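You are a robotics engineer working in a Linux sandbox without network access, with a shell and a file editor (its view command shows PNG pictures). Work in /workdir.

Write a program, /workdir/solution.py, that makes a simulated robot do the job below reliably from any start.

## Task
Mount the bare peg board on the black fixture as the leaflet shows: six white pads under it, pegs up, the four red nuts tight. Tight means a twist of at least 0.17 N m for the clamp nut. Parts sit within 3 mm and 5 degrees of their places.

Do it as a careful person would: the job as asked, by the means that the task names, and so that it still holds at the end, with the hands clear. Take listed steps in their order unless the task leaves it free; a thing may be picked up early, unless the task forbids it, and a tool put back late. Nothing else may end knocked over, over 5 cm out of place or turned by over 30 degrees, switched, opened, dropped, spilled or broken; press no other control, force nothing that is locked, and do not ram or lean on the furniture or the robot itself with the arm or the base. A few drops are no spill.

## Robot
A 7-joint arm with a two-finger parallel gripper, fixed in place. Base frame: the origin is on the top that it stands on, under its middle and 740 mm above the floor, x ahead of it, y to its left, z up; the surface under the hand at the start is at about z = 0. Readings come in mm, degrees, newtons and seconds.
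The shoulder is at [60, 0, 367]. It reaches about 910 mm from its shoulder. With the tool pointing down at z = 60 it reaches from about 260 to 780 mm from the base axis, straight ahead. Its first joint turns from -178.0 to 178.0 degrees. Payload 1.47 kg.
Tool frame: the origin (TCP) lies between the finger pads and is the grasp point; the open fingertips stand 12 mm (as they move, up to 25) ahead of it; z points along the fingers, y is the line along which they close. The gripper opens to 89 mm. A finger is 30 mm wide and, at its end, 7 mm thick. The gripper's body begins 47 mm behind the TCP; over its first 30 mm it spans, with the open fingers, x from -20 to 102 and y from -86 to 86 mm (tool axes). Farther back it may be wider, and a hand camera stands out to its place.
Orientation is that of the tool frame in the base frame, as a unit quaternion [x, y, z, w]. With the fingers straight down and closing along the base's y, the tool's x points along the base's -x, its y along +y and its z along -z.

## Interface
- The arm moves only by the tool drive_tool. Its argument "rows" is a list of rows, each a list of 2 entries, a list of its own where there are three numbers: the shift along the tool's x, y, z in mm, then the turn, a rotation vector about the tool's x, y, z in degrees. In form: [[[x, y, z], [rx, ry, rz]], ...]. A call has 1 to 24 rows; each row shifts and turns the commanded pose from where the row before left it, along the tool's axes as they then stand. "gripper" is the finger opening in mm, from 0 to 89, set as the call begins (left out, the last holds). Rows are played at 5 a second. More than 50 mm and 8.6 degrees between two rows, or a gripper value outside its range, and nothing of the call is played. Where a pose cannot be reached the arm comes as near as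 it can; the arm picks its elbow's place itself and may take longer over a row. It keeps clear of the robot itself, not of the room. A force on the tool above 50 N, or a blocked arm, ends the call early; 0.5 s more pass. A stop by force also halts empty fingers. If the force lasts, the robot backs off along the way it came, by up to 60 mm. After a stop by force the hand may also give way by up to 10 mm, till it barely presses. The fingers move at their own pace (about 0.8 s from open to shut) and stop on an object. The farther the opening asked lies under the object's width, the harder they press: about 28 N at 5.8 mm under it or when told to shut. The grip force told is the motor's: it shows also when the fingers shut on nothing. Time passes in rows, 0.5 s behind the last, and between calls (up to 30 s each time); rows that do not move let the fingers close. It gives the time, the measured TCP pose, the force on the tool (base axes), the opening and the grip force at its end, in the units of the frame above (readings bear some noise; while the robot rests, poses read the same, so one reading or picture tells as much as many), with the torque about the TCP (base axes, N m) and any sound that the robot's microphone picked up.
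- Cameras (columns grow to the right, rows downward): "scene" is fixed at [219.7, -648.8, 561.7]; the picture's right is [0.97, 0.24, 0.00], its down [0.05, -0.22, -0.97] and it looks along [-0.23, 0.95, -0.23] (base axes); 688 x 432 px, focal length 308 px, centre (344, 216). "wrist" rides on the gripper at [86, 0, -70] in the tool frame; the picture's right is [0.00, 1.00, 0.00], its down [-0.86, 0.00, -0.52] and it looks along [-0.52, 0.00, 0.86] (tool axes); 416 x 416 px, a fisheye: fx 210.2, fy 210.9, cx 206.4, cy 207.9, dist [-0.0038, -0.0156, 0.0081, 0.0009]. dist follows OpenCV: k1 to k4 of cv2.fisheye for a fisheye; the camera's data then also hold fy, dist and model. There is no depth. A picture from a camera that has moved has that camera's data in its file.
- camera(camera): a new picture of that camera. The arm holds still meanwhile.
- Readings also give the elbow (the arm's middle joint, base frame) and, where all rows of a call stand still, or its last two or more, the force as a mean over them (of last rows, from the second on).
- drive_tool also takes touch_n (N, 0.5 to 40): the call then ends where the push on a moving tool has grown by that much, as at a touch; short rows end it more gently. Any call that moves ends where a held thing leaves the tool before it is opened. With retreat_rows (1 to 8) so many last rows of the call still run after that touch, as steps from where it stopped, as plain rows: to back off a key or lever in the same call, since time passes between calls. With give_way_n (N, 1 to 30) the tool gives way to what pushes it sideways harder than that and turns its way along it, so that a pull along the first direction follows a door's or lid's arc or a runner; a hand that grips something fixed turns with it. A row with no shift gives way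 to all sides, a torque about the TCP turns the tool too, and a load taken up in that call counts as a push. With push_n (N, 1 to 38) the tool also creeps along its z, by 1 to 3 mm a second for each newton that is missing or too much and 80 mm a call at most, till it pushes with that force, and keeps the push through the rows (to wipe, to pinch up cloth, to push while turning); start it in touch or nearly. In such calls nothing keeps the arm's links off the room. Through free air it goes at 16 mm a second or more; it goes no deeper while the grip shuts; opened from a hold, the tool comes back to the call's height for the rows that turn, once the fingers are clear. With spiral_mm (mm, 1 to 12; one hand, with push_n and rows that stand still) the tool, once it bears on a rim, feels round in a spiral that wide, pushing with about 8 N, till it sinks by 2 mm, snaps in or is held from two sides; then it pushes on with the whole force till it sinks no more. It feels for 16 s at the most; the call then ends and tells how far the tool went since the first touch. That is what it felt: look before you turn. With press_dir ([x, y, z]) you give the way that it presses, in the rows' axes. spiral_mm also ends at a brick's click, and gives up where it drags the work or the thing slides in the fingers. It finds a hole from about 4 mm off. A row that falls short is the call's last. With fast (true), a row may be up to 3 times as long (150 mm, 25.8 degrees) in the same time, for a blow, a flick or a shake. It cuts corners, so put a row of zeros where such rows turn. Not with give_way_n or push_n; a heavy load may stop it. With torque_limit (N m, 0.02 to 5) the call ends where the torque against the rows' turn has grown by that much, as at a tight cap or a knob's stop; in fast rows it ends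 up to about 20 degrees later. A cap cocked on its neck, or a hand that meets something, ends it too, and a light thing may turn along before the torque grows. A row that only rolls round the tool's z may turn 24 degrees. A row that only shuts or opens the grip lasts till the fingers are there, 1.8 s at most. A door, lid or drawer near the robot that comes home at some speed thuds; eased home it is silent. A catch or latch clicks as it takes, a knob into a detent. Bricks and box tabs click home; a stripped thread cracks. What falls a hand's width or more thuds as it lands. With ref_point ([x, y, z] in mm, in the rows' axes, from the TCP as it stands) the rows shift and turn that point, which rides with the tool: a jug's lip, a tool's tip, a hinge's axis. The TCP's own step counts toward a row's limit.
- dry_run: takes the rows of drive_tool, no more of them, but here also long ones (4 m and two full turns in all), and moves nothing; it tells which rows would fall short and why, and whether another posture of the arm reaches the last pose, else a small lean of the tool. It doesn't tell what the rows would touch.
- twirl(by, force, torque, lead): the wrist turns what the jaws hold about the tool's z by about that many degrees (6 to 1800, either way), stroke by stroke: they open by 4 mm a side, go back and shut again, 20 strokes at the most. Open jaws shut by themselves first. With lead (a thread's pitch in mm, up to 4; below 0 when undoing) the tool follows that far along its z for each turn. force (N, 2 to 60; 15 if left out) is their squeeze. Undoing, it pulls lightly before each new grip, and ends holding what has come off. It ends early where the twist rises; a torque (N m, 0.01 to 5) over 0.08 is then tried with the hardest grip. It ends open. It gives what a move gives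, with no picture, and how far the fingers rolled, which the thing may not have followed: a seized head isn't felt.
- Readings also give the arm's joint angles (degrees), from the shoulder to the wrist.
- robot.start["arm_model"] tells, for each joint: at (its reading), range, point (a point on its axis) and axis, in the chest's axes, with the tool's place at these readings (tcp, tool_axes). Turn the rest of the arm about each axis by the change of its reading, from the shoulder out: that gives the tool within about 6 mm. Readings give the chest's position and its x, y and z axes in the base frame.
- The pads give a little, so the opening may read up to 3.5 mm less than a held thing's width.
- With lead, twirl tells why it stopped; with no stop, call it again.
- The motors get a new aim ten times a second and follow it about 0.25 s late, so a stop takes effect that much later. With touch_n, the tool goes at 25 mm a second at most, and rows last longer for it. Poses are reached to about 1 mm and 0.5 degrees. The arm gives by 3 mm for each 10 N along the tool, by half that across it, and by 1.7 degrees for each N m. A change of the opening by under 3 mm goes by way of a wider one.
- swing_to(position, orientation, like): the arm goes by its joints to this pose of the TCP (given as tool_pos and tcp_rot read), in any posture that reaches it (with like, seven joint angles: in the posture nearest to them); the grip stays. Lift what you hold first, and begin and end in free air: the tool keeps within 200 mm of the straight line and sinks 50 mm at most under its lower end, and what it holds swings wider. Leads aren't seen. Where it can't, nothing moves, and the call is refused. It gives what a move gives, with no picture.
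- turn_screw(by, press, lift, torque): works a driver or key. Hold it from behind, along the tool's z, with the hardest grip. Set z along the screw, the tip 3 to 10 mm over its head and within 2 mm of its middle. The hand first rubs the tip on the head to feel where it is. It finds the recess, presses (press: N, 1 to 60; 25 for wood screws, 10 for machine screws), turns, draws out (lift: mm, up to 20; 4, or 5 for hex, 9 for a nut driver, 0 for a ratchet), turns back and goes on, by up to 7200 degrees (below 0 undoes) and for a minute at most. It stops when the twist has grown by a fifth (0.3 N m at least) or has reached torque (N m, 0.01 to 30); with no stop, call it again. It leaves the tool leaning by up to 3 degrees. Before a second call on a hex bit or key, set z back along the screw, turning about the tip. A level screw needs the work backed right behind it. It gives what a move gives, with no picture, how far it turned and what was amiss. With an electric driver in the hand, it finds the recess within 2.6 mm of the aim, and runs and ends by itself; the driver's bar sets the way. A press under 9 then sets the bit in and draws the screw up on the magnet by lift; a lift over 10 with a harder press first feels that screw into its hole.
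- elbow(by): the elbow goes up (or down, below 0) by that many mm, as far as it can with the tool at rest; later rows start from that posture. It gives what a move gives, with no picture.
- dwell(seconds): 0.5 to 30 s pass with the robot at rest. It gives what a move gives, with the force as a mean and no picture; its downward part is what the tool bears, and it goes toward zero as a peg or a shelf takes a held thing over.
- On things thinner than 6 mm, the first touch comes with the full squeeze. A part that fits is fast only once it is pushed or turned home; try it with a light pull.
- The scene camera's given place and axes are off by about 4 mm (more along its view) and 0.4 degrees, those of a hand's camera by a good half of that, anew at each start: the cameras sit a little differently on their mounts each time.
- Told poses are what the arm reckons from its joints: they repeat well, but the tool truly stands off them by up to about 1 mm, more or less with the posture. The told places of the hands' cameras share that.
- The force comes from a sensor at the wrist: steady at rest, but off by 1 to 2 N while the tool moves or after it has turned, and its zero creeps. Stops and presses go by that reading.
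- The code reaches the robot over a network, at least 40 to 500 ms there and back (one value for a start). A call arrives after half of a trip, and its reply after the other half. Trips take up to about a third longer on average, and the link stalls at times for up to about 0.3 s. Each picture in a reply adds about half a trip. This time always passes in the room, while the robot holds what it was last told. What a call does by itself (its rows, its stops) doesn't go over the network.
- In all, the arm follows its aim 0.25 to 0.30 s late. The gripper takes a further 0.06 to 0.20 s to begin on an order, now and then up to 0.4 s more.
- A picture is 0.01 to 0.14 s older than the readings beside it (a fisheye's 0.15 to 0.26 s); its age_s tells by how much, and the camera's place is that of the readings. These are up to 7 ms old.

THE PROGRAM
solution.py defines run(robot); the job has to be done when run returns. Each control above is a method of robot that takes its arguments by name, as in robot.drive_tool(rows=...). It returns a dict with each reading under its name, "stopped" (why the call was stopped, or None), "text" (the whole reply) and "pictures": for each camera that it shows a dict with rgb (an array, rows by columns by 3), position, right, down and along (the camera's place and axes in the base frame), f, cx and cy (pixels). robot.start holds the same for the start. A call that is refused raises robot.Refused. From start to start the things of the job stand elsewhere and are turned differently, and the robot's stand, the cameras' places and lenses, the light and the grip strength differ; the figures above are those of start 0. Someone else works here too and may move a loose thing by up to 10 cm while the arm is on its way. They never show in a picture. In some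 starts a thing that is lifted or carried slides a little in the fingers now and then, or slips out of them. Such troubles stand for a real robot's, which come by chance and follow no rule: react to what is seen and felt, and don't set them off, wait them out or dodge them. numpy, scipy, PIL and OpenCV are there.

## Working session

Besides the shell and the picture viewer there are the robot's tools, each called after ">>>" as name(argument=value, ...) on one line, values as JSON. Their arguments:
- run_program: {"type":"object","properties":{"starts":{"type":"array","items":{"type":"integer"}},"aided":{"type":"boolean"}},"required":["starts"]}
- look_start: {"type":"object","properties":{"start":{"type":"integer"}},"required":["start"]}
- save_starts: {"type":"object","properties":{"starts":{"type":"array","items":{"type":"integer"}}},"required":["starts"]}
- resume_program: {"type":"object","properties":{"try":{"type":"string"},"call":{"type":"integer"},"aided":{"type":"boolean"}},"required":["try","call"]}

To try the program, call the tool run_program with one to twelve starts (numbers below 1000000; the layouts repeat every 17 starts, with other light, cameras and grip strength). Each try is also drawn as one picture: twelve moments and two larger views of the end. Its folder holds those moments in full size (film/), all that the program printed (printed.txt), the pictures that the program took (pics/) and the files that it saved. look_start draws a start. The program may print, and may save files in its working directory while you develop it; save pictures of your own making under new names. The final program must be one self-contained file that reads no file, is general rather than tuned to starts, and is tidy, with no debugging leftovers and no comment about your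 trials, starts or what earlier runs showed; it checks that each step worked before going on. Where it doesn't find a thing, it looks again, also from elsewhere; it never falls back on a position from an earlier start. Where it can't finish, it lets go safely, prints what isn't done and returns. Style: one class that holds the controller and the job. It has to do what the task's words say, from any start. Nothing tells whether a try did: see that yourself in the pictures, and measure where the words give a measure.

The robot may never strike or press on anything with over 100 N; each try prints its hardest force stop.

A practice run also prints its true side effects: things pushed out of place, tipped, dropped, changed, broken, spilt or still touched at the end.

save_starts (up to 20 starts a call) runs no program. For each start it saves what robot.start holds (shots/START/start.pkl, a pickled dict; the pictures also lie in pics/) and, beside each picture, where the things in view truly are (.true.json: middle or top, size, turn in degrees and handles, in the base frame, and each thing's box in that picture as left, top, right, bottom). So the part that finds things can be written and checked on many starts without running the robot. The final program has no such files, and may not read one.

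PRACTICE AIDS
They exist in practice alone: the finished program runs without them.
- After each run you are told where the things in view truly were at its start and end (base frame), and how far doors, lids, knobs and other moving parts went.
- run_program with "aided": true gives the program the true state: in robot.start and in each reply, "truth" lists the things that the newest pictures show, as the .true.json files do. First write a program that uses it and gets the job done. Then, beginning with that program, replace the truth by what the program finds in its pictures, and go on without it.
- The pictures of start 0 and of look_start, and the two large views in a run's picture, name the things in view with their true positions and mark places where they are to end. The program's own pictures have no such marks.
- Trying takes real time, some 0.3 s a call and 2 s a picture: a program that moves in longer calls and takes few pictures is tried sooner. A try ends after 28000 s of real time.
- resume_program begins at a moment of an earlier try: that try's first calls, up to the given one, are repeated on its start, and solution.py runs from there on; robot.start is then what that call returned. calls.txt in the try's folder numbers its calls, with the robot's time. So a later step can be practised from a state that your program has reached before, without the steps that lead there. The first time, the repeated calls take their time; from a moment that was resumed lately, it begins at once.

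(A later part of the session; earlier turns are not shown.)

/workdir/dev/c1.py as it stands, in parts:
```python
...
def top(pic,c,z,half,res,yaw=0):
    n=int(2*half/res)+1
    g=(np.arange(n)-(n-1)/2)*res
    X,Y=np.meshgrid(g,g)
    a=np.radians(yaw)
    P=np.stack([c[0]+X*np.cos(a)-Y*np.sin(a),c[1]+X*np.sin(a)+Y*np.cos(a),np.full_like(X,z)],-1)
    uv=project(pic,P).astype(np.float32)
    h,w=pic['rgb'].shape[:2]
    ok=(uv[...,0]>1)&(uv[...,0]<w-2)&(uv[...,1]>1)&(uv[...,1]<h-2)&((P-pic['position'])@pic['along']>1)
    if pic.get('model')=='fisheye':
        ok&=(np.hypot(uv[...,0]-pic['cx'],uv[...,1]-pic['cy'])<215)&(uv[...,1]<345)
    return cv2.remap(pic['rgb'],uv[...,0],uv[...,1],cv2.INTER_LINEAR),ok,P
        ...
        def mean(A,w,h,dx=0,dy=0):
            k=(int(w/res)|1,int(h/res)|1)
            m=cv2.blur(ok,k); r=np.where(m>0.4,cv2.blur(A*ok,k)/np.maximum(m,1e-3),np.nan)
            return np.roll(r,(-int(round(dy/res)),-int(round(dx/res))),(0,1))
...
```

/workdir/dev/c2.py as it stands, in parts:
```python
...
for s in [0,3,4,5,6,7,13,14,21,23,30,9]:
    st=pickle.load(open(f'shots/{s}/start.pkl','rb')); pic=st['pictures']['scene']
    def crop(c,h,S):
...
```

View /workdir/dev/a.png

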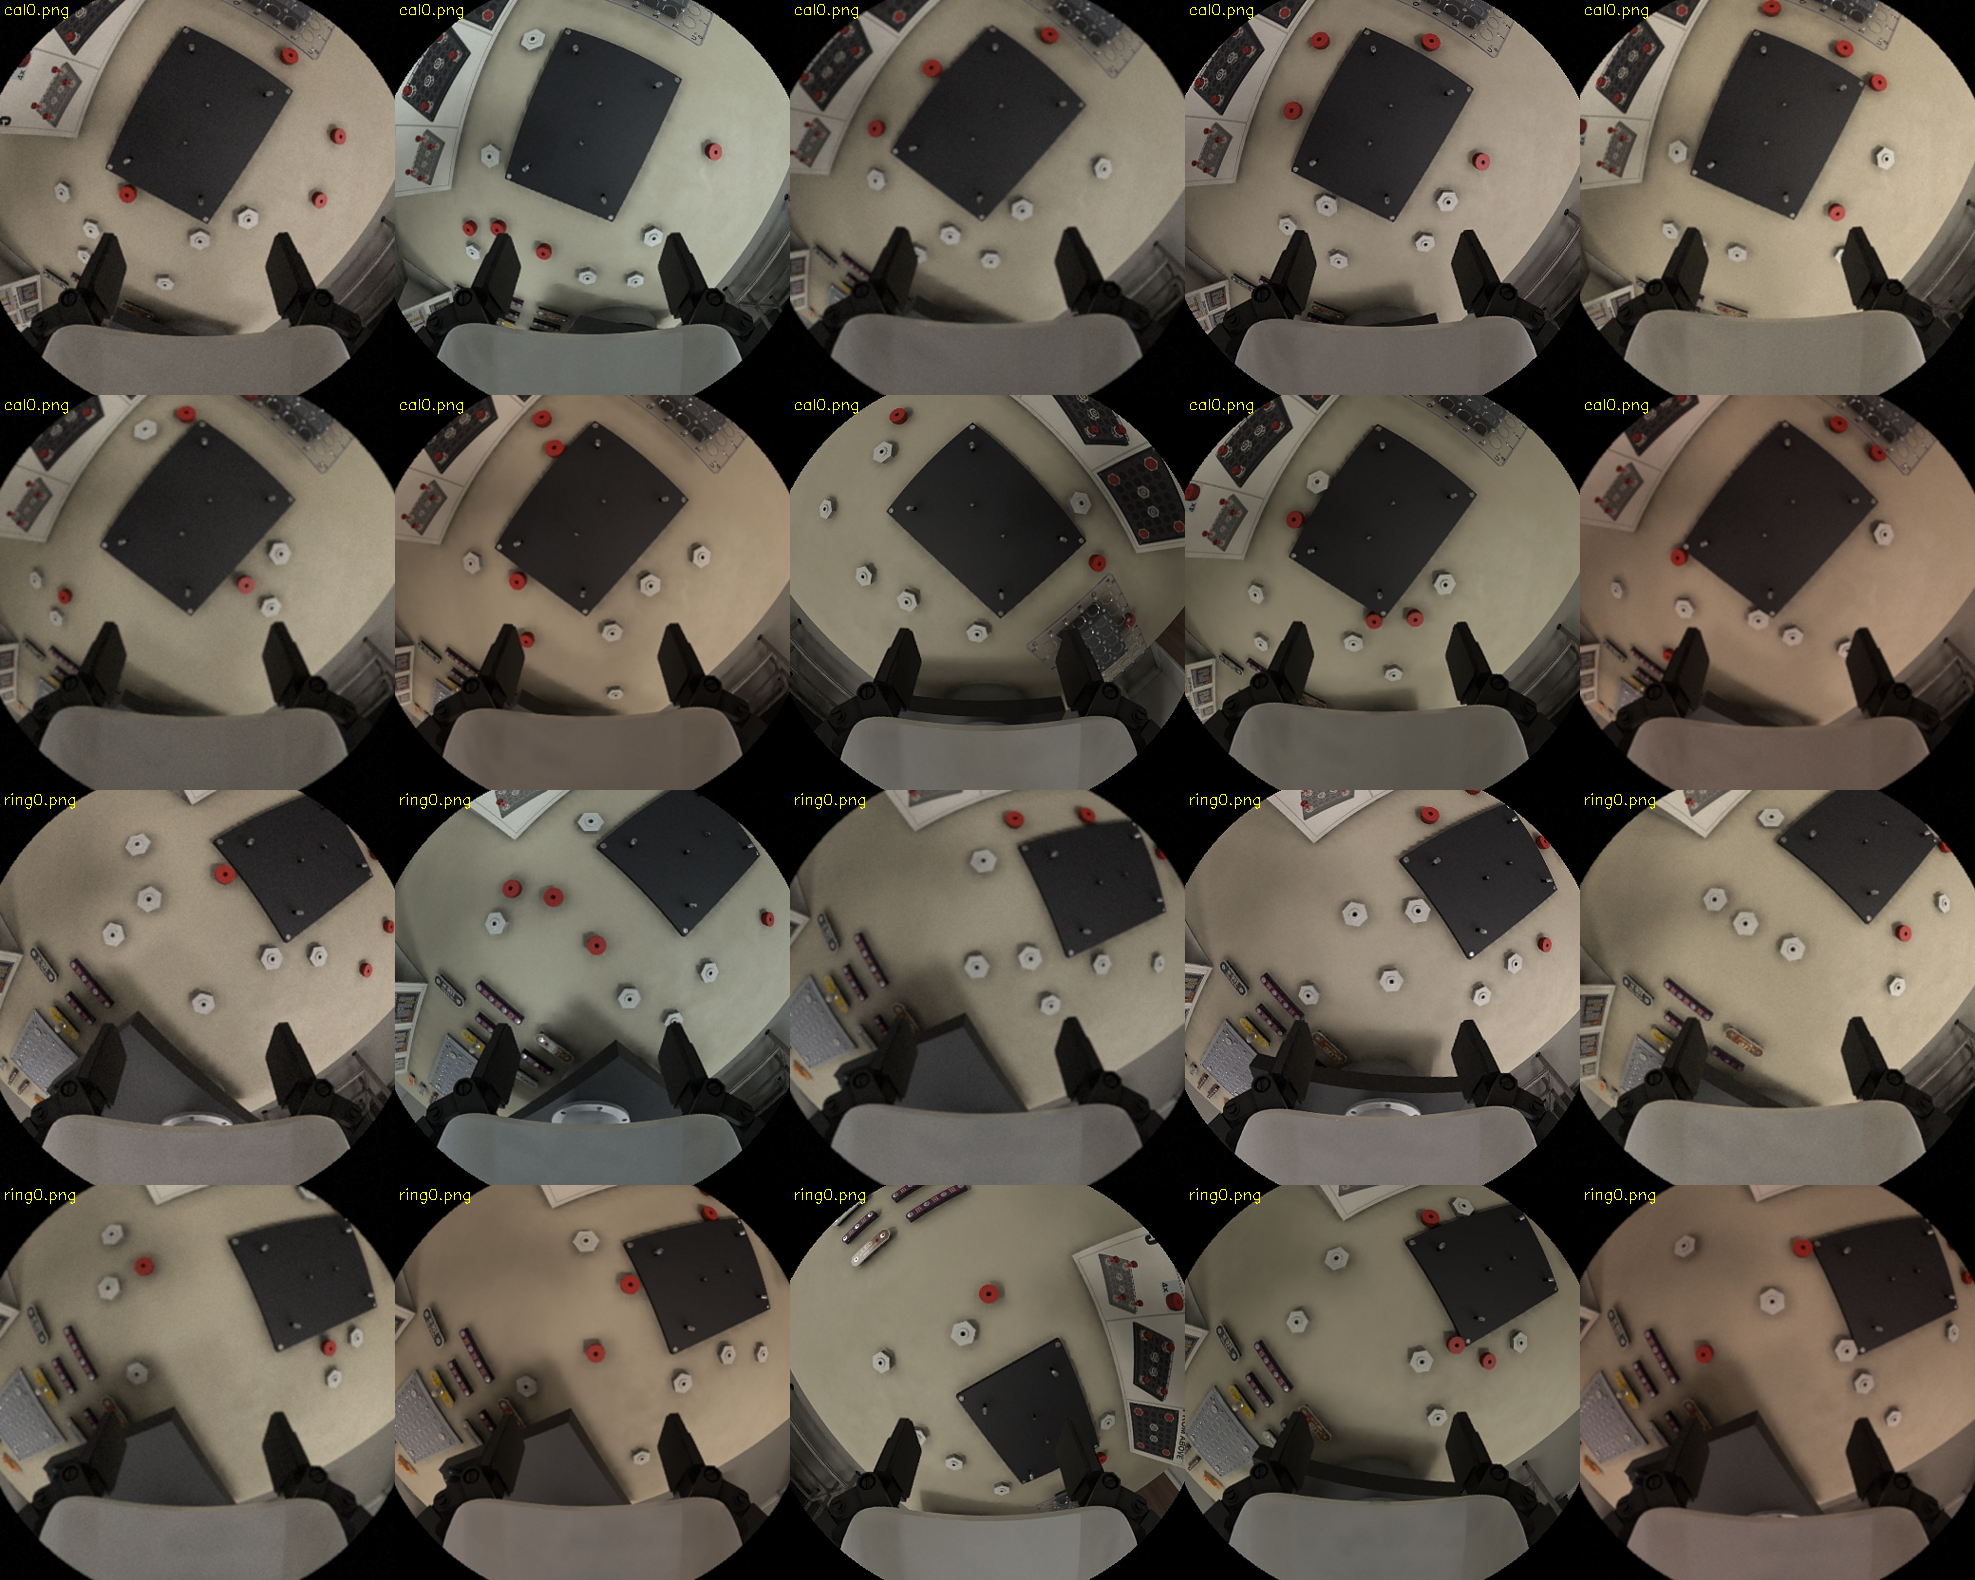

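View /workdir/dev/b.png

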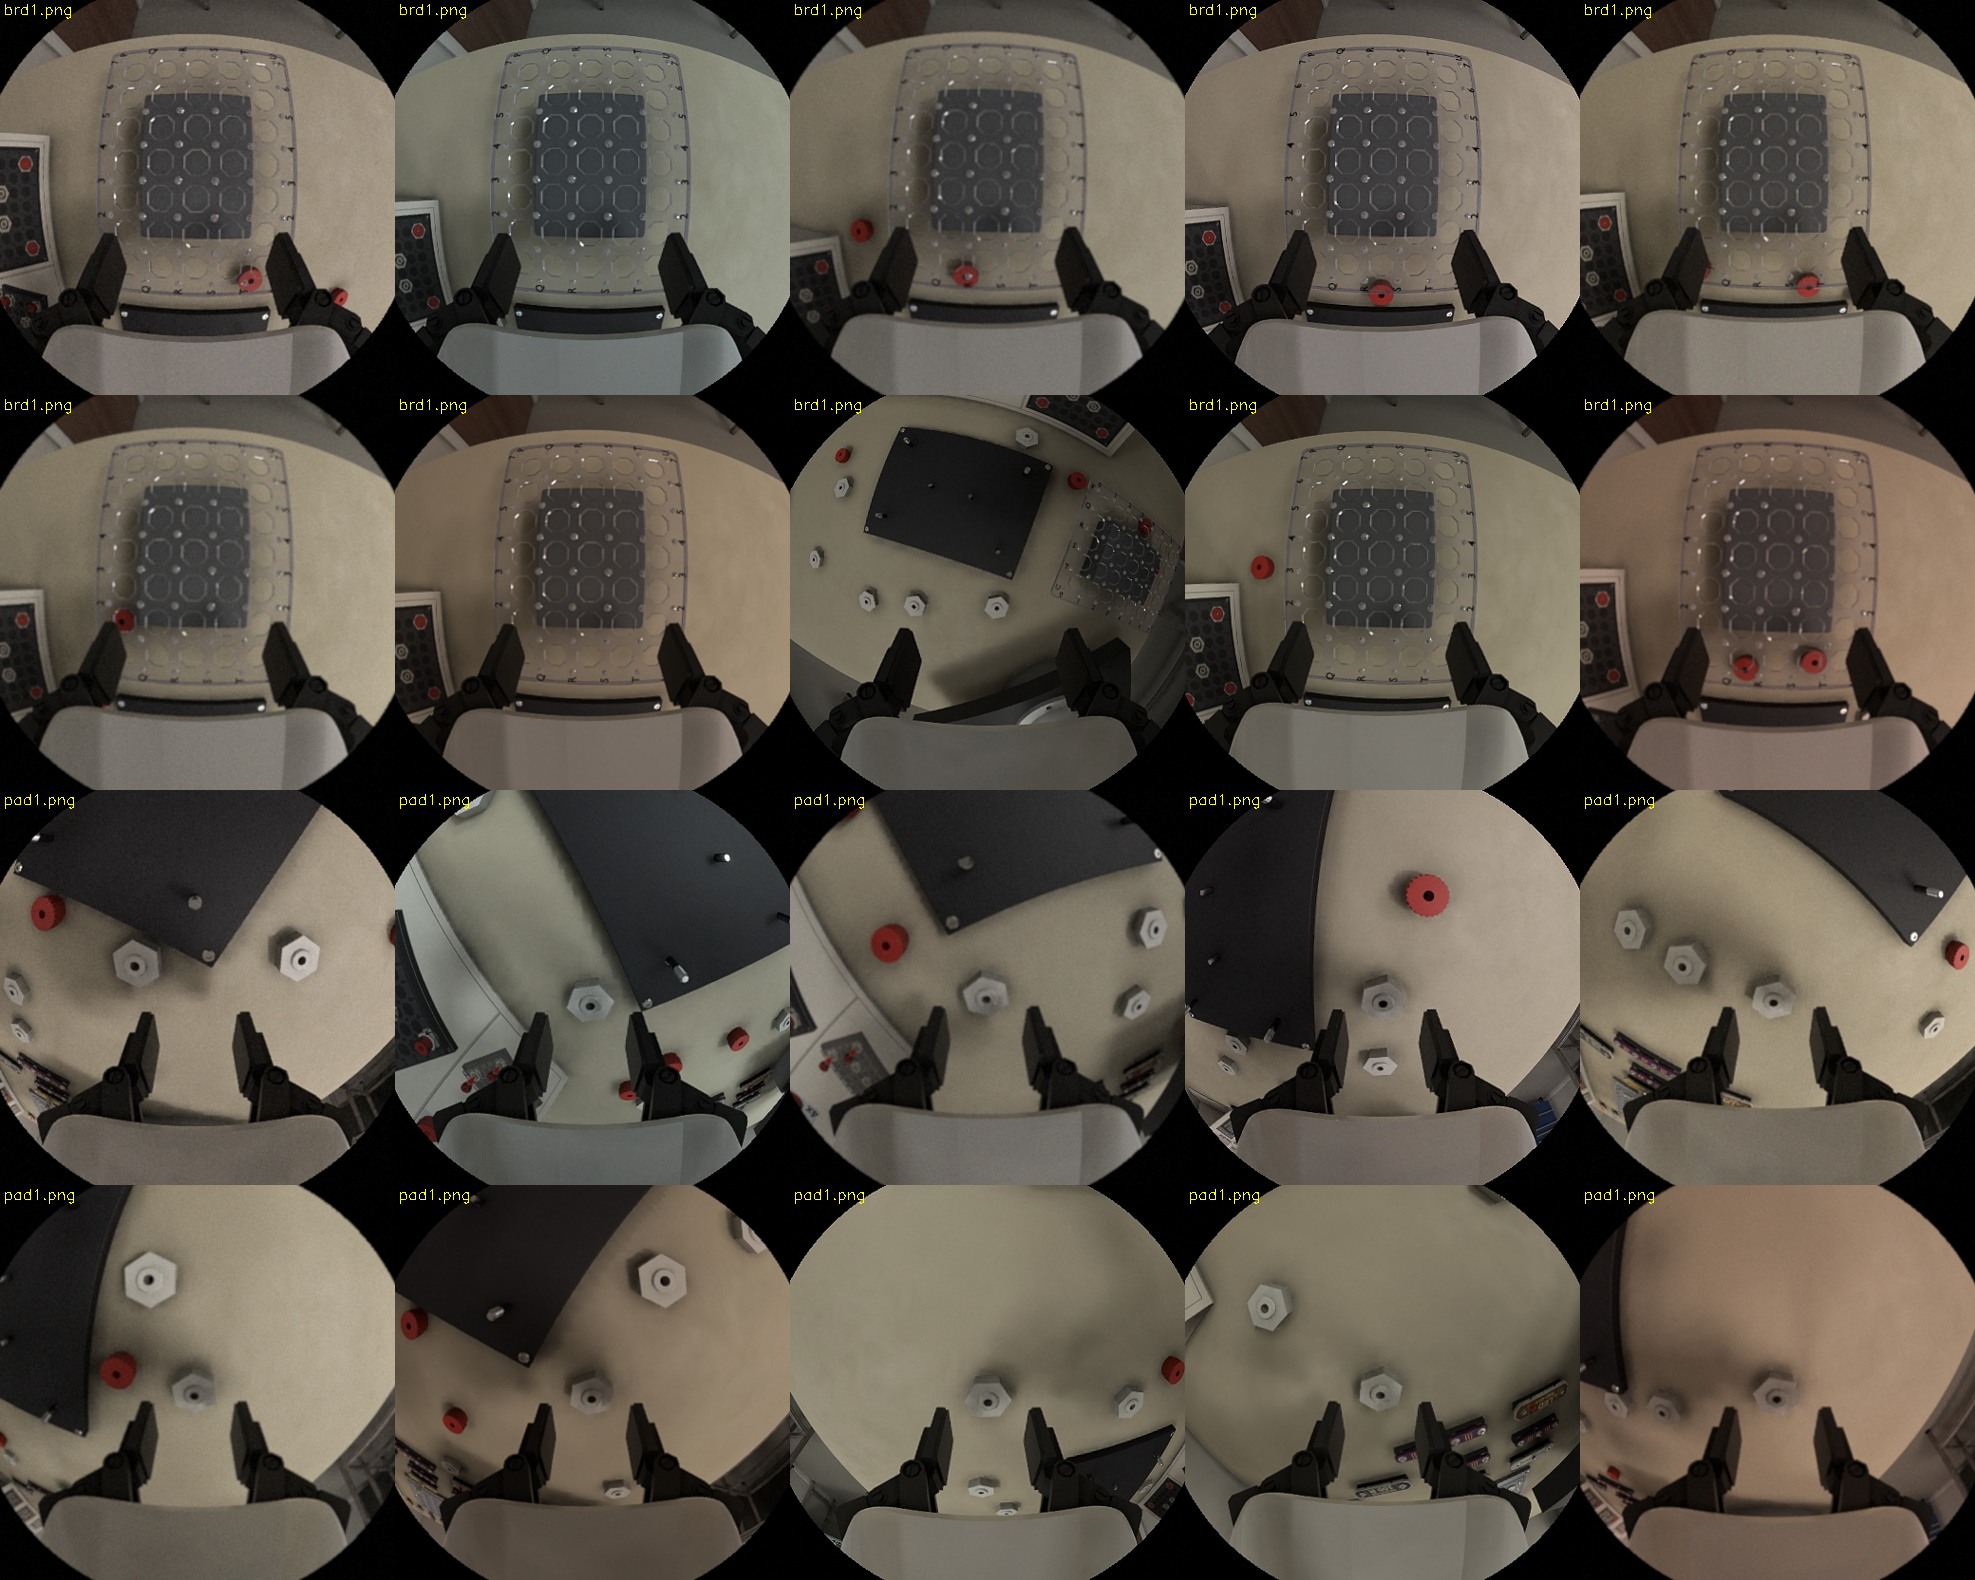

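```bash
cd /workdir && cat > dev/v1.py <<'E'
import sys,pickle,numpy as np,cv2,time
from types import SimpleNamespace as Record
from scipy.optimize import least_squares
from scipy.spatial.transform import Rotation
from scipy.ndimage import gaussian_filter1d
def spin(deg):
    c,s=np.cos(np.radians(deg)),np.sin(np.radians(deg)); return np.array([[c,-s,0],[s,c,0],[0,0,1.]])
def rotvec(v): return cv2.Rodrigues(np.radians(np.array(v,float)))[0]
def mkview(o,name='wrist'):
    pic=o['pictures'][name]
    v=Record(pic=pic,rgb=pic['rgb'].astype(np.float32),p0=np.array(pic['position'],float),R0=np.column_stack([pic['right'],pic['down'],pic['along']]),width=o['width'],truth=o.get('truth'))
    v.p,v.R=v.p0,v.R0; v.grey=v.rgb.mean(2)
    h,w=v.grey.shape; U,V=np.meshgrid(np.arange(w),np.arange(h))
    ok=np.ones((h,w),bool)
    if name=='wrist':
        ok=(np.hypot(U-pic['cx'],V-pic['cy'])<222)&(V<325)
        side=np.abs(U-pic['cx'])
        ok&=~((V>225)&(side>0.92*o['width']-14-0.12*np.maximum(V-240,0)))
    ok[[0,1,-2,-1]]=False; ok[:,[0,1,-2,-1]]=False
    v.ok=ok.astype(np.float32); return v
def seat(v,m): v.p=v.p0+v.R0@m[:3]; v.R=v.R0@rotvec(m[3:6])
def project(v,P):
    d=(P-v.p)@v.R; pic=v.pic
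    r=np.hypot(d[...,0],d[...,1])+1e-9; t=np.arctan2(r,d[...,2])
    if pic.get('model')=='fisheye':
        k=pic['dist'];t2=t*t; s=t*(1+t2*(k[0]+t2*(k[1]+t2*(k[2]+t2*k[3]))))/r
    else: s=np.tan(np.minimum(t,1.5))/r
    return np.stack([pic['cx']+pic['f']*s*d[...,0],pic['cy']+pic.get('fy',pic['f'])*s*d[...,1]],-1)
def sample(im,uv,mode=cv2.INTER_LINEAR):
    m=uv.astype(np.float32); sh=m.shape[:-1]; m=m.reshape(sh[0],-1,2)
    return cv2.remap(im,m,None,mode).reshape(sh+im.shape[2:])
def outline(size,step=6,gap=12):
    P=[];N=[]
    for k in range(4):
        n=spin(90*k)[:,0]; t=spin(90*k)[:,1]; a,b=size[k%2]/2,size[1-k%2]/2
        s=np.arange(-b+gap,b-gap+1,step); P.append(n*a+s[:,None]*t); N.append(np.tile(n,(len(s),1)))
    return np.vstack(P),np.vstack(N)
def edges(v,P,N,reach):
    uv=project(v,P); tan=project(v,P+np.cross([0,0,1],N))-uv; tan/=np.linalg.norm(tan,axis=1,keepdims=True)
    n=tan[:,::-1]*[1,-1]; gain=((project(v,P+N)-uv)*n).sum(1); n*=np.sign(gain)[:,None]
    t=np.arange(-reach,reach+0.01,0.25)
    G=uv[:,None,None]+t[None,:,None,None]*n[:,None,None]+np.arange(-2,3)[None,None,:,None]*tan[:,None,None]
    prof=sample(v.grey,G,cv2.INTER_CUBIC).mean(2); ok=sample(v.ok,G).min(2)
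    g=gaussian_filter1d(prof,2.5,axis=1,order=1)*4
    sc=g/(prof+10)*(ok>0.9)
    i=np.clip(sc.argmax(1),1,len(t)-2); r=np.arange(len(i))
    for _ in range(8): i=np.clip(i+np.argmax(np.stack([g[r,i-1],g[r,i],g[r,i+1]]),0)-1,1,len(t)-2)
    a,b,c=g[r,i-1],g[r,i],g[r,i+1]; off=t[i]+0.25*np.clip((a-c)/np.minimum(2*(a-2*b+c),-1e-6),-1,1)
    good=(sc[r,i]>0.08)&(i>1)&(i<len(t)-2)&(ok[r,np.minimum(i+6,len(t)-1)]>0.9)&(ok[r,np.maximum(i-6,0)]>0.9)
    return uv+off[:,None]*n,n,good
def calib(views,f,size=(230,174),free_size=False,verbose=False):
    x=np.r_[np.zeros(6),f[0],f[1],f[2],12,0,size]
    x0=x.copy()
    sig=np.array([8,8,8,1.5,1.5,1.5,1e3,1e3,1e3,1.0,0.5]+[5 if free_size else 1e-3]*2)
    P0,N0=outline(size)
    def model(x):
        P=P0+N0*((np.abs(N0[:,:2])@(x[11:13]-size))/2)[:,None]
        return P@spin(x[8]).T+[x[6],x[7],x[9]],N0@spin(x[8]).T
    for reach in(22,8,4,4):
        P,N=model(x); M=[]
        for v in views:
            seat(v,x); uv,n,good=edges(v,P,N,reach); good&=((v.p-P)*N).sum(1)<0; M.append((uv,n,good))
        def res(x):
            P,N=model(x); out=[]
            for v,(uv,n,good) in zip(views,M):
                seat(v,x); out.append((((project(v,P)-uv)*n).sum(1)+x[10])[good])
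            return np.r_[np.concatenate(out),(x-x0)/sig*0.7]
        s=least_squares(res,x,loss='soft_l1',f_scale=reach/16,x_scale=np.minimum(sig,1)); x=s.x
    r=res(x)[:-13]
    if verbose:
        P,N=model(x)
        for v,(uv,n,good) in zip(views,M):
            e=((project(v,P)-uv)*n).sum(1)+x[10]
            print('    ',[ (round(float(np.median(e[m])),2) if m.sum()>3 else None) for k in range(4) for m in [good&(N0@spin(90*k)[:,0]>0.9)]])
    return x,np.median(np.abs(r)),len(r)
def load(s,names,run='013'): return [mkview(pickle.load(open(f'runs/{run}_start{s}/{n}.pkl','rb'))) for n in names]
def truef(s,run='013'):
    st=pickle.load(open(f'runs/{run}_start{s}/start.pkl','rb')); b=[t for t in st['truth'] if 'bare' in t['name']][0]
    return np.r_[(np.array(b['centre'])-spin(b['yaw'])@[275,0,0])[:2],b['yaw']]
STARTS=[0,4,5,6,7,8,9,13,14,2]
if __name__=='__main__':
    np.set_printoptions(precision=2,suppress=True,linewidth=200)
    for s in STARTS:
        V=load(s,[f'cal{i}' for i in range(6)]); f=truef(s); t=time.time()
        x,e,n=calib(V,f+[8,-8,3],free_size=True,verbose=s in(0,5))
        print(s,x[:6],x[6:9]-f,x[9:],round(e,3),n,round(time.time()-t,1))
E
python3 dev/v1.py
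```

```text
Traceback (most recent call last):
  File "/workdir/dev/v1.py", line 84, in <module>
    V=load(s,[f'cal{i}' for i in range(6)]); f=truef(s); t=time.time()
  File "/workdir/dev/v1.py", line 76, in load
    def load(s,names,run='013'): return [mkview(pickle.load(open(f'runs/{run}_start{s}/{n}.pkl','rb'))) for n in names]
                                         ~~~~~~^^^^^^^^^^^^^^^^^^^^^^^^^^^^^^^^^^^^^^^^^^^^^^^^^^^^^^^^
  File "/workdir/dev/v1.py", line 11, in mkview
    v=Record(pic=pic,rgb=pic['rgb'].astype(np.float32),p0=np.array(pic['position'],float),R0=np.column_stack([pic['right'],pic['down'],pic['along']]),width=o['width'],truth=o.get('truth'))
                                                                                                                                                            ~^^^^^^^^^
KeyError: 'width'
```

```bash
cd /workdir && python3 - <<'E'
import pickle
o=pickle.load(open('runs/013_start0/cal0.pkl','rb')); print({k:v for k,v in o.items() if k not in('pictures','truth')}); print(o['truth'][0])
E
sed -i "s/width=o\['width'\]/width=width/; s/0.92\*o\['width'\]/0.92*width/; s/def mkview(o,name='wrist'):/def mkview(o,name='wrist',width=89):/; s/\[mkview(pickle.load(open(f'runs\/{run}_start{s}\/{n}.pkl','rb'))) for/[mkview(pickle.load(open(f'runs\/{run}_start{s}\/{n}.pkl','rb')),width=48 if n[:3] in('pad','nut') else 89) for/" dev/v1.py && python3 dev/v1.py
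```

```text
{'stopped': None, 'text': 'taken', 'taken': ''}
{'name': 'spacer pad', 'centre': [263.0, 390.0, 7.0], 'size': [31.0, 36.0, 14.0], 'yaw': 59.0, 'tilt': 0, 'foot_top_z': [0.0, 14.0]}
     [0.01, -0.1, -0.02, 0.18]
     [-0.03, -0.02, -0.27, -0.06]
     [-0.16, -0.16, 0.27, 0.06]
     [0.24, 0.04, -0.1, -0.19]
     [-0.24, 0.12, 0.17, -0.1]
     [0.32, 0.14, -0.12, 0.04]
0 [ 0.51 -0.67  2.1  -0.02 -0.19  0.61] [-1.1  -0.67 -0.37] [ 11.98   0.02 234.65 175.  ] 0.131 698 0.1
4 [ 1.94 -1.19  1.65  0.06 -1.5   4.17] [ 0.46  1.13 -4.23] [ 11.85   0.23 234.34 174.69] 0.134 707 0.1
     [0.09, -0.23, -0.14, 0.32]
     [0.23, 0.25, -0.13, 0.08]
     [-0.0, -0.17, 0.17, 0.03]
     [-0.18, -0.02, 0.15, -0.27]
     [-0.06, -0.09, -0.03, 0.08]
     [-0.11, 0.41, 0.04, -0.18]
5 [-1.4   1.47 -0.46 -0.24  0.46  0.06] [ 0.33 -0.71  0.13] [ 11.96   0.06 233.89 174.7 ] 0.156 707 0.1
6 [-2.77  0.58 -1.57 -0.01  0.4  -0.01] [-1.4   0.46 -0.04] [ 11.97   0.01 234.76 175.08] 0.096 713 0.2
7 [ 0.52  1.91 -4.38  0.08 -0.54  2.28] [-0.6   0.73 -2.18] [ 12.    -0.06 235.03 175.39] 0.088 715 0.2
8 [ 1.94  0.81 -0.92 -0.2  -1.7   3.95] [ 1.07  0.74 -4.36] [ 11.83   0.15 233.72 174.46] 0.151 708 0.2
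9 [-0.31 -0.63 -3.61 -0.29 -0.46  2.46] [-0.21 -0.13 -2.32] [ 11.94   0.23 233.96 174.5 ] 0.102 708 0.2
13 [-0.72 -2.27 -1.41 -0.27 -0.39  0.38] [-0.6  -0.52 -0.41] [ 12.     0.09 234.78 175.06] 0.112 711 0.1
14 [ 0.73  2.99 -6.    0.14 -3.64  9.4 ] [ -1.83   0.59 -10.28] [ 12.09  -0.09 235.66 175.91] 0.146 696 0.2
2 [-0.78 -1.23  0.02 -0.15  0.06 -0.18] [ 0.49 -0.18 -0.01] [ 12.18  -0.04 234.64 175.08] 0.102 707 0.2
```

```bash
cd /workdir && cat > dev/v2.py <<'E'
import sys; sys.path.insert(0,'dev')
from v1 import *
np.set_printoptions(precision=2,suppress=True,linewidth=200)
for s in STARTS:
    V=load(s,[f'cal{i}' for i in range(6)]+['high','ring0','ring1','ring2']); f=truef(s); t=time.time()
    x,e,n=calib(V,f+[8,-8,3],size=(235,175),free_size=True,verbose=s in(0,5))
    print(s,x[:6],x[6:9]-f,x[9:],round(e,3),n,round(time.time()-t,1))
E
python3 dev/v2.py
```

```text
     [0.02, -0.21, 0.02, 0.32]
     [-0.08, -0.07, -0.26, -0.02]
     [-0.07, -0.15, 0.22, 0.1]
     [0.16, 0.07, -0.04, -0.18]
     [-0.36, 0.09, 0.32, -0.05]
     [0.26, 0.16, -0.1, 0.03]
     [-0.11, -0.0, 0.07, -0.0]
     [None, 0.15, None, -0.07]
     [None, 0.13, -0.09, None]
     [0.2, 0.0, None, None]
0 [ 1.15 -0.38  1.55  0.   -0.18  0.16] [-1.14 -0.72  0.07] [ 12.04  -0.18 235.81 175.99] 0.115 996 0.2
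4 [ 1.97 -0.96  0.74  0.09  0.07  0.08] [0.44 1.16 0.16] [ 11.83  -0.33 236.87 176.81] 0.13 1000 0.2
     [0.09, -0.25, 0.0, 0.4]
     [0.06, 0.23, -0.12, 0.11]
     [0.04, -0.09, 0.25, 0.14]
     [-0.32, 0.05, 0.18, -0.3]
     [-0.05, -0.02, 0.08, 0.11]
     [-0.3, 0.38, 0.02, -0.19]
     [0.34, -2.75, -0.19, 0.17]
     [-0.21, -2.31, None, -0.28]
     [None, 0.38, -0.25, None]
     [0.3, 0.05, 0.35, None]
5 [-1.31  2.2  -2.08 -0.22  0.28  0.45] [ 0.25 -0.7  -0.3 ] [ 11.83  -0.46 237.35 177.65] 0.21 1030 0.2
6 [-2.47  0.41 -2.59 -0.12  0.39 -0.17] [-1.42  0.48  0.1 ] [ 12.07  -0.09 235.96 176.02] 0.107 1034 0.2
7 [ 0.3   1.72 -5.13 -0.01  0.29  0.28] [-0.61  0.76 -0.01] [ 11.97  -0.32 236.43 176.57] 0.104 977 0.3
8 [ 2.02  1.32 -2.18 -0.17 -0.13 -0.05] [ 1.02  0.82 -0.06] [ 11.73  -0.45 236.84 177.18] 0.153 1031 0.2
9 [-0.09 -0.18 -4.72 -0.27  0.32  0.28] [-0.22 -0.11  0.  ] [ 11.98  -0.24 236.5  176.62] 0.108 1036 0.2
13 [-1.24 -2.06 -1.96 -0.27 -0.13  0.02] [-0.61 -0.5   0.02] [ 12.05  -0.12 235.9  176.05] 0.101 1019 0.2
14 [ 1.65  2.56 -6.31  0.08 -0.1  -0.19] [-1.86  0.34 -0.07] [ 12.04  -0.13 235.93 176.16] 0.152 1019 0.3
2 [-1.05 -1.13 -0.99 -0.21  0.08 -0.07] [ 0.46 -0.15 -0.1 ] [ 12.08  -0.42 236.84 176.93] 0.121 1031 0.2
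```

```bash
cd /workdir && cat > dev/v3.py <<'E'
import sys; sys.path.insert(0,'dev')
from v1 import *
rows=[]
for s in [0,5,9,14,2]:
    row=[]
    for v in load(s,['high','ring0','pad1']):
        L=np.log(cv2.GaussianBlur(v.rgb,(0,0),0.8)+4)
        c1=L[...,2]-L[...,:2].mean(2); c2=L[...,0]-L[...,1]
        m=(v.ok>0)&(v.grey>np.percentile(v.grey[v.ok>0],45))
        a,b=np.median(c1[m]),np.median(c2[m]); print(s,round(a,3),round(b,3),end=' | ')
        im=np.stack([128+(c1-a)*700,128-np.hypot(c1-a,c2-b)*0,128+(c2-b)*500],-1)
        row.append(np.clip(im,0,255).astype(np.uint8)*(v.ok[...,None]>0))
    print(); rows.append(np.vstack(row))
cv2.imwrite('dev/a.png',np.hstack(rows))
E
python3 dev/v3.py
```

```text
0 -0.167 0.078 | 0 -0.183 0.082 | 0 -0.172 0.08 | 
5 -0.167 0.057 | 5 -0.174 0.062 | 5 -0.173 0.063 | 
9 -0.255 0.131 | 9 -0.259 0.134 | 9 -0.253 0.131 | 
14 -0.205 0.061 | 14 -0.212 0.066 | 14 -0.211 0.065 | 
2 -0.282 0.186 | 2 -0.288 0.19 | 2 -0.275 0.179 | 
```

View /workdir/dev/a.png

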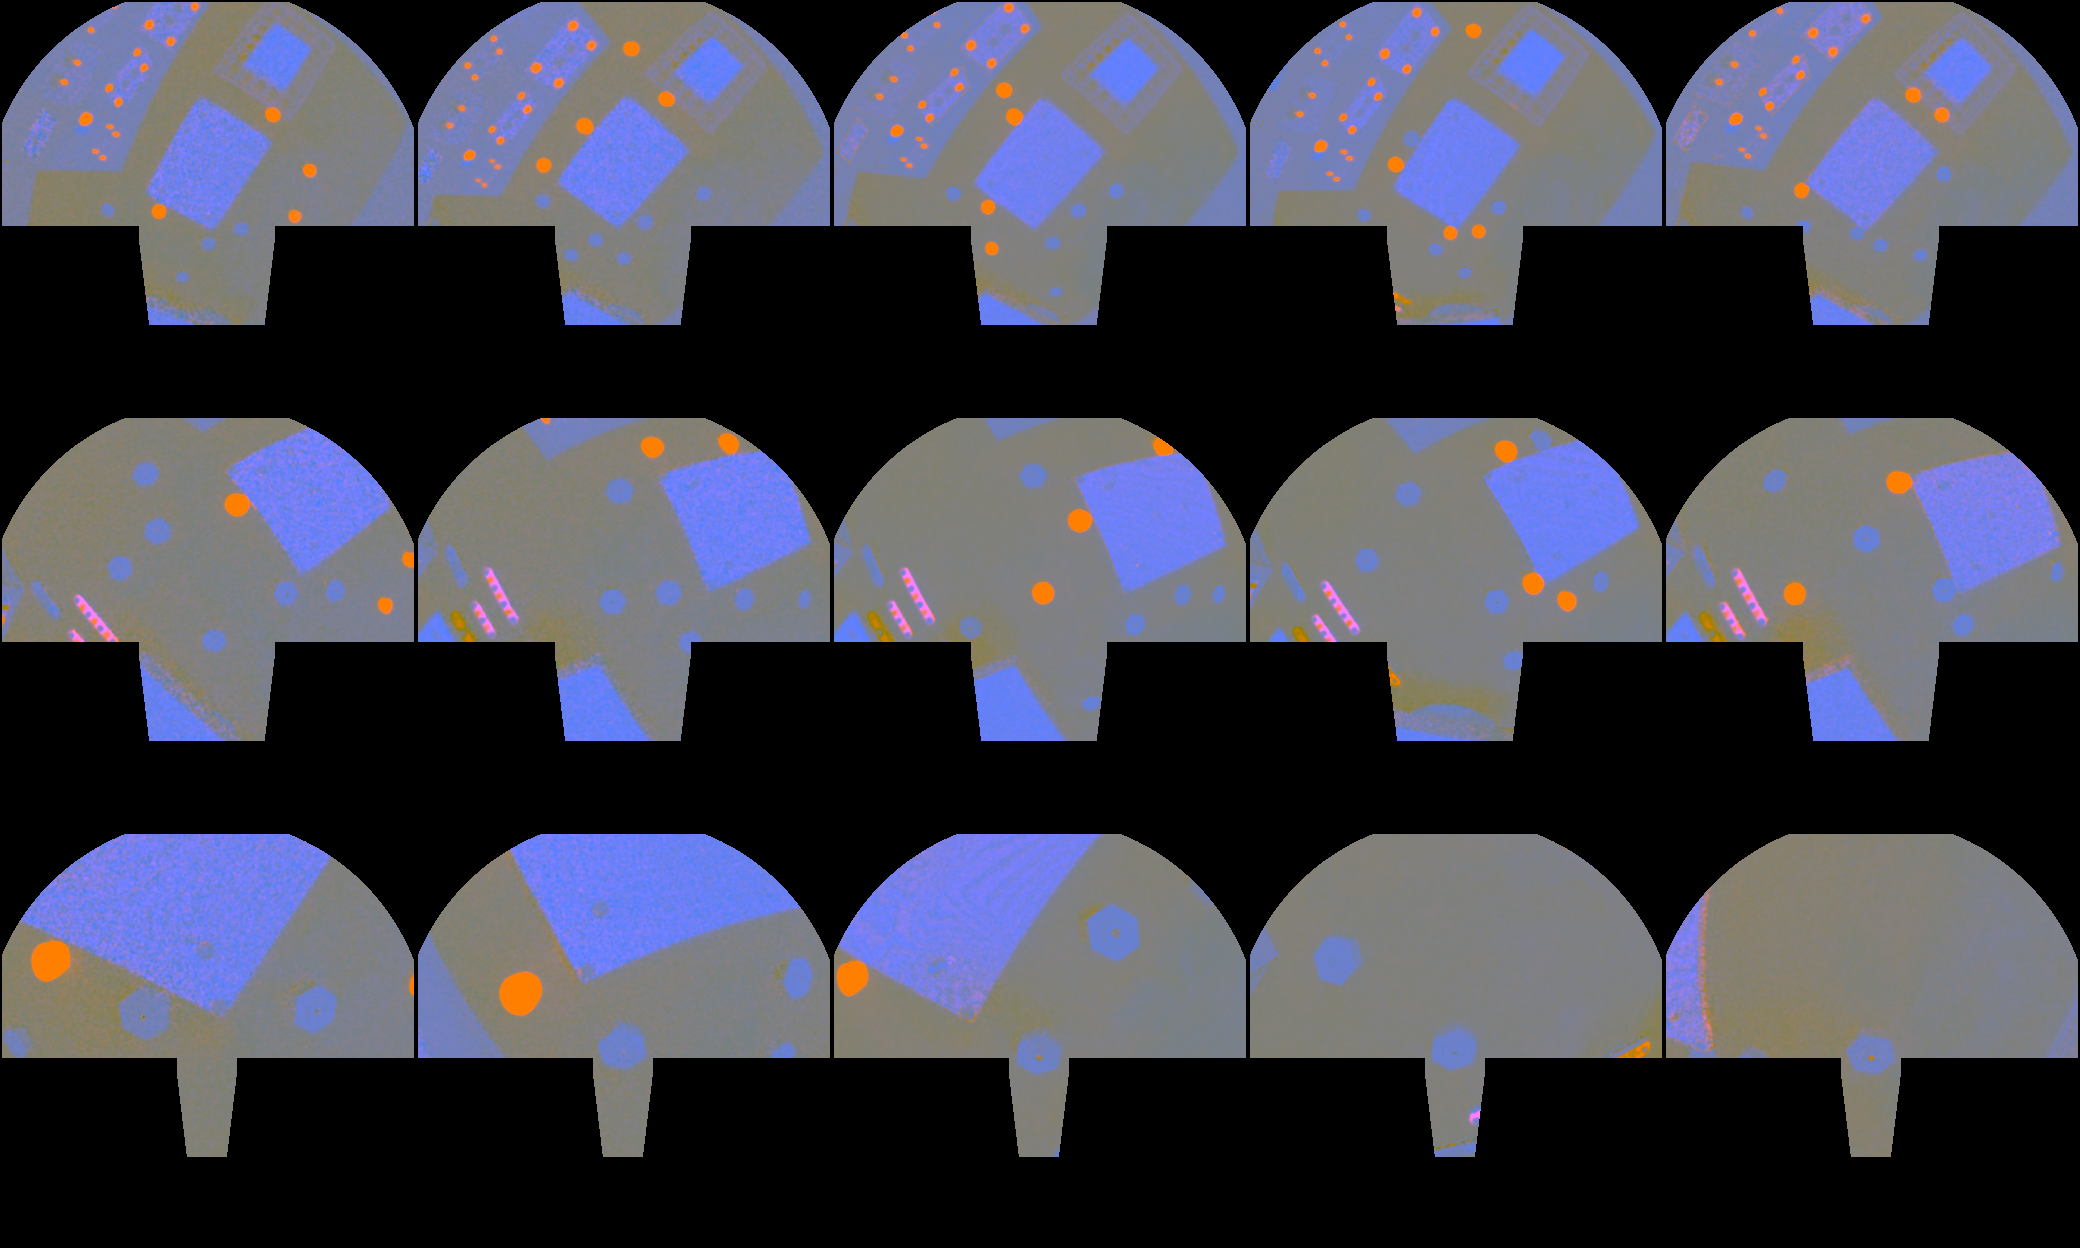

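```bash
cd /workdir && cat > dev/v4.py <<'E'
import sys; sys.path.insert(0,'dev')
from v1 import *
def cal(s):
    V=load(s,[f'cal{i}' for i in range(6)]+['high','ring0','ring1','ring2']); return calib(V,truef(s),size=(236,176))[0]
if __name__=='__main__':
    tiles=[];acc=0
    for s in [6,5,2]:
        x=cal(s); v=load(s,['brd1'])[0]; seat(v,x)
        c=np.r_[x[6:8],0]+spin(x[8])@[275,0,0]
        X,Y=np.meshgrid(np.arange(-125,125.01,0.25),np.arange(95,-95.01,-0.25))
        P=np.stack([X,Y,X*0+46],-1)@spin(x[8]).T+c
        uv=project(v,P); im=sample(v.rgb,uv,cv2.INTER_CUBIC)
        L=np.log(v.grey+10); r=np.abs(cv2.GaussianBlur(L,(0,0),0.7)-cv2.GaussianBlur(L,(0,0),2.0))
        rr=np.clip(sample(r,uv,cv2.INTER_CUBIC)*255/0.06,0,255)
        a=np.clip(im[...,::-1]*1.4,0,255).astype(np.uint8).copy()
        for i in range(-3,4):
            for j in range(-2,3): cv2.circle(a,(int(500+112*i),int(380+112*j)),2,(0,255,0),-1)
        tiles.append(np.hstack([a,np.repeat(rr[...,None],3,2).astype(np.uint8)]))
    cv2.imwrite('dev/a.png',np.vstack(tiles[:2]))
E
python3 dev/v4.py
```

```text
(no output)
```

View /workdir/dev/a.png

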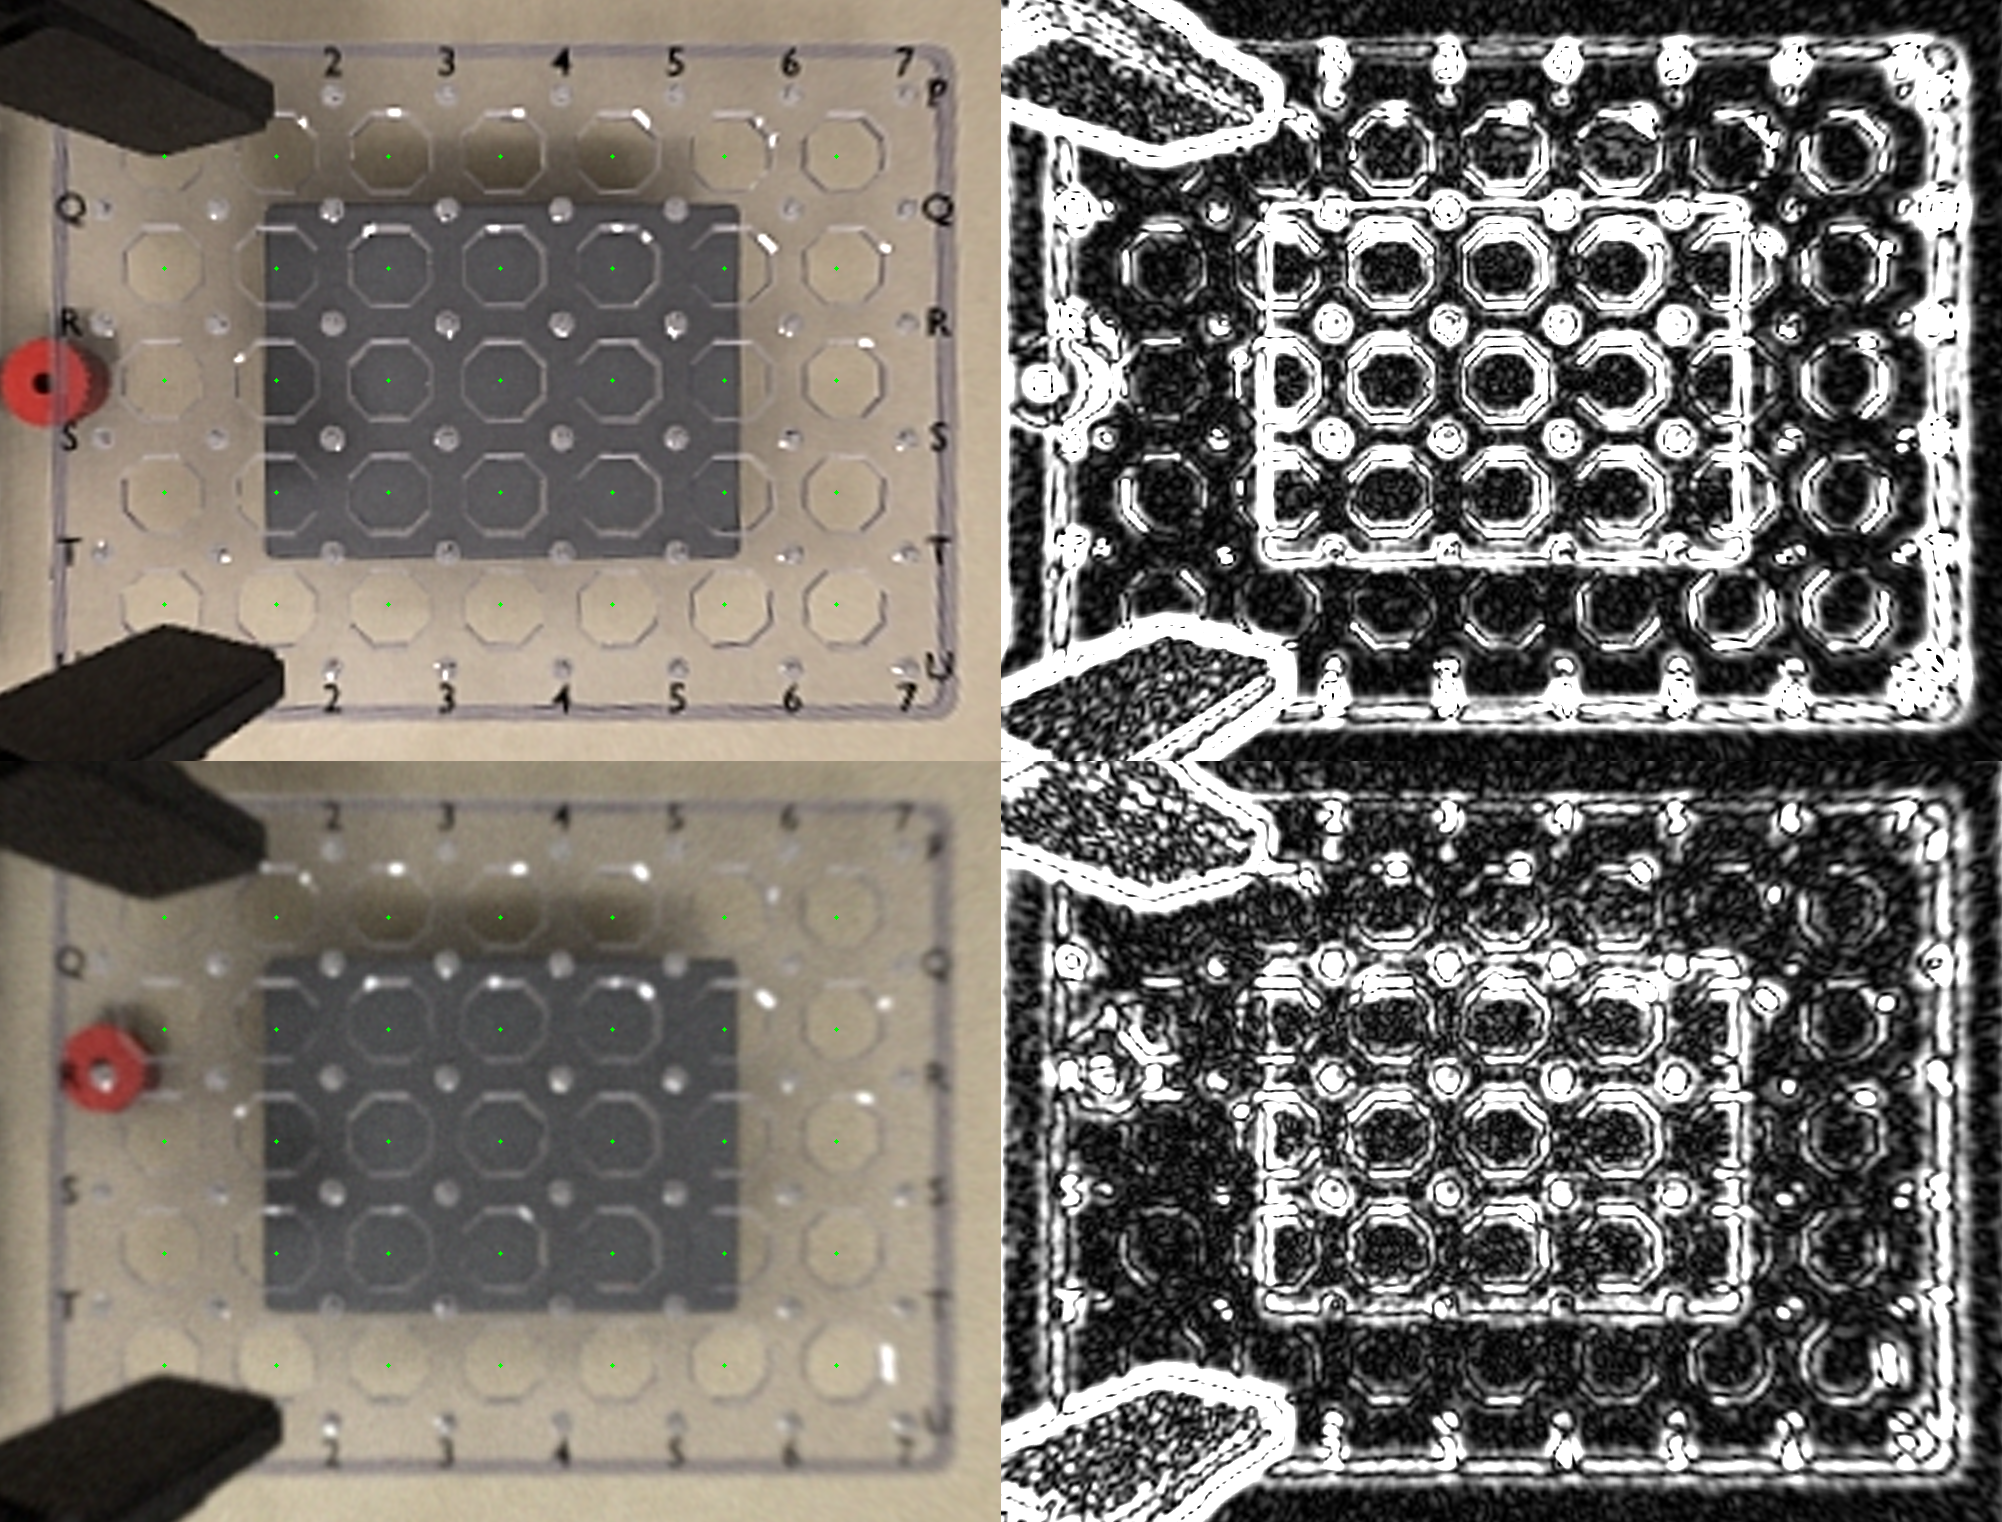

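```bash
cd /workdir && cat > dev/v5.py <<'E'
import sys; sys.path.insert(0,'dev')
from v4 import *
tiles=[]
def show(v,c,yaw,z,tint):
    X,Y=np.meshgrid(np.arange(-125,125.01,0.4),np.arange(95,-95.01,-0.4))
    P=np.stack([X,Y,X*0+z],-1)@spin(yaw).T+c
    uv=project(v,P); im=sample(v.rgb,uv,cv2.INTER_CUBIC)
    E=v.rgb[...,2]-tint*v.rgb[...,:2].mean(2)
    e=np.clip(sample(cv2.GaussianBlur(E,(0,0),0.8),uv,cv2.INTER_CUBIC)*12+50,0,255)
    L=np.log(v.grey+25); r=L-cv2.medianBlur((L*40).astype(np.uint8),11)/40.
    rr=np.clip(sample(cv2.GaussianBlur(r.astype(np.float32),(0,0),0.7),uv,cv2.INTER_CUBIC)*900+110,0,255)
    g=lambda a:np.repeat(a[...,None],3,2)
    tiles.append(np.hstack([np.clip(im[...,::-1]*1.4,0,255),g(e),g(rr)]).astype(np.uint8))
for s,t in [(5,-0.17),(2,-0.28)]:
    x=cal(s); v=load(s,['brd1'])[0]; seat(v,x)
    show(v,np.r_[x[6:8],0]+spin(x[8])@[275,0,0],x[8],46,np.exp(t))
for n,z in(('b2',58),('b5',25)):
    v=load(3,[n],'009')[0]; seat(v,np.array([0,0,-8,0,0,0.]))
    show(v,np.array([410,290,0]),0,z,np.exp(-0.24))
cv2.imwrite('dev/a.png',np.vstack(tiles))
E
python3 dev/v5.py
```

```text
(no output)
```

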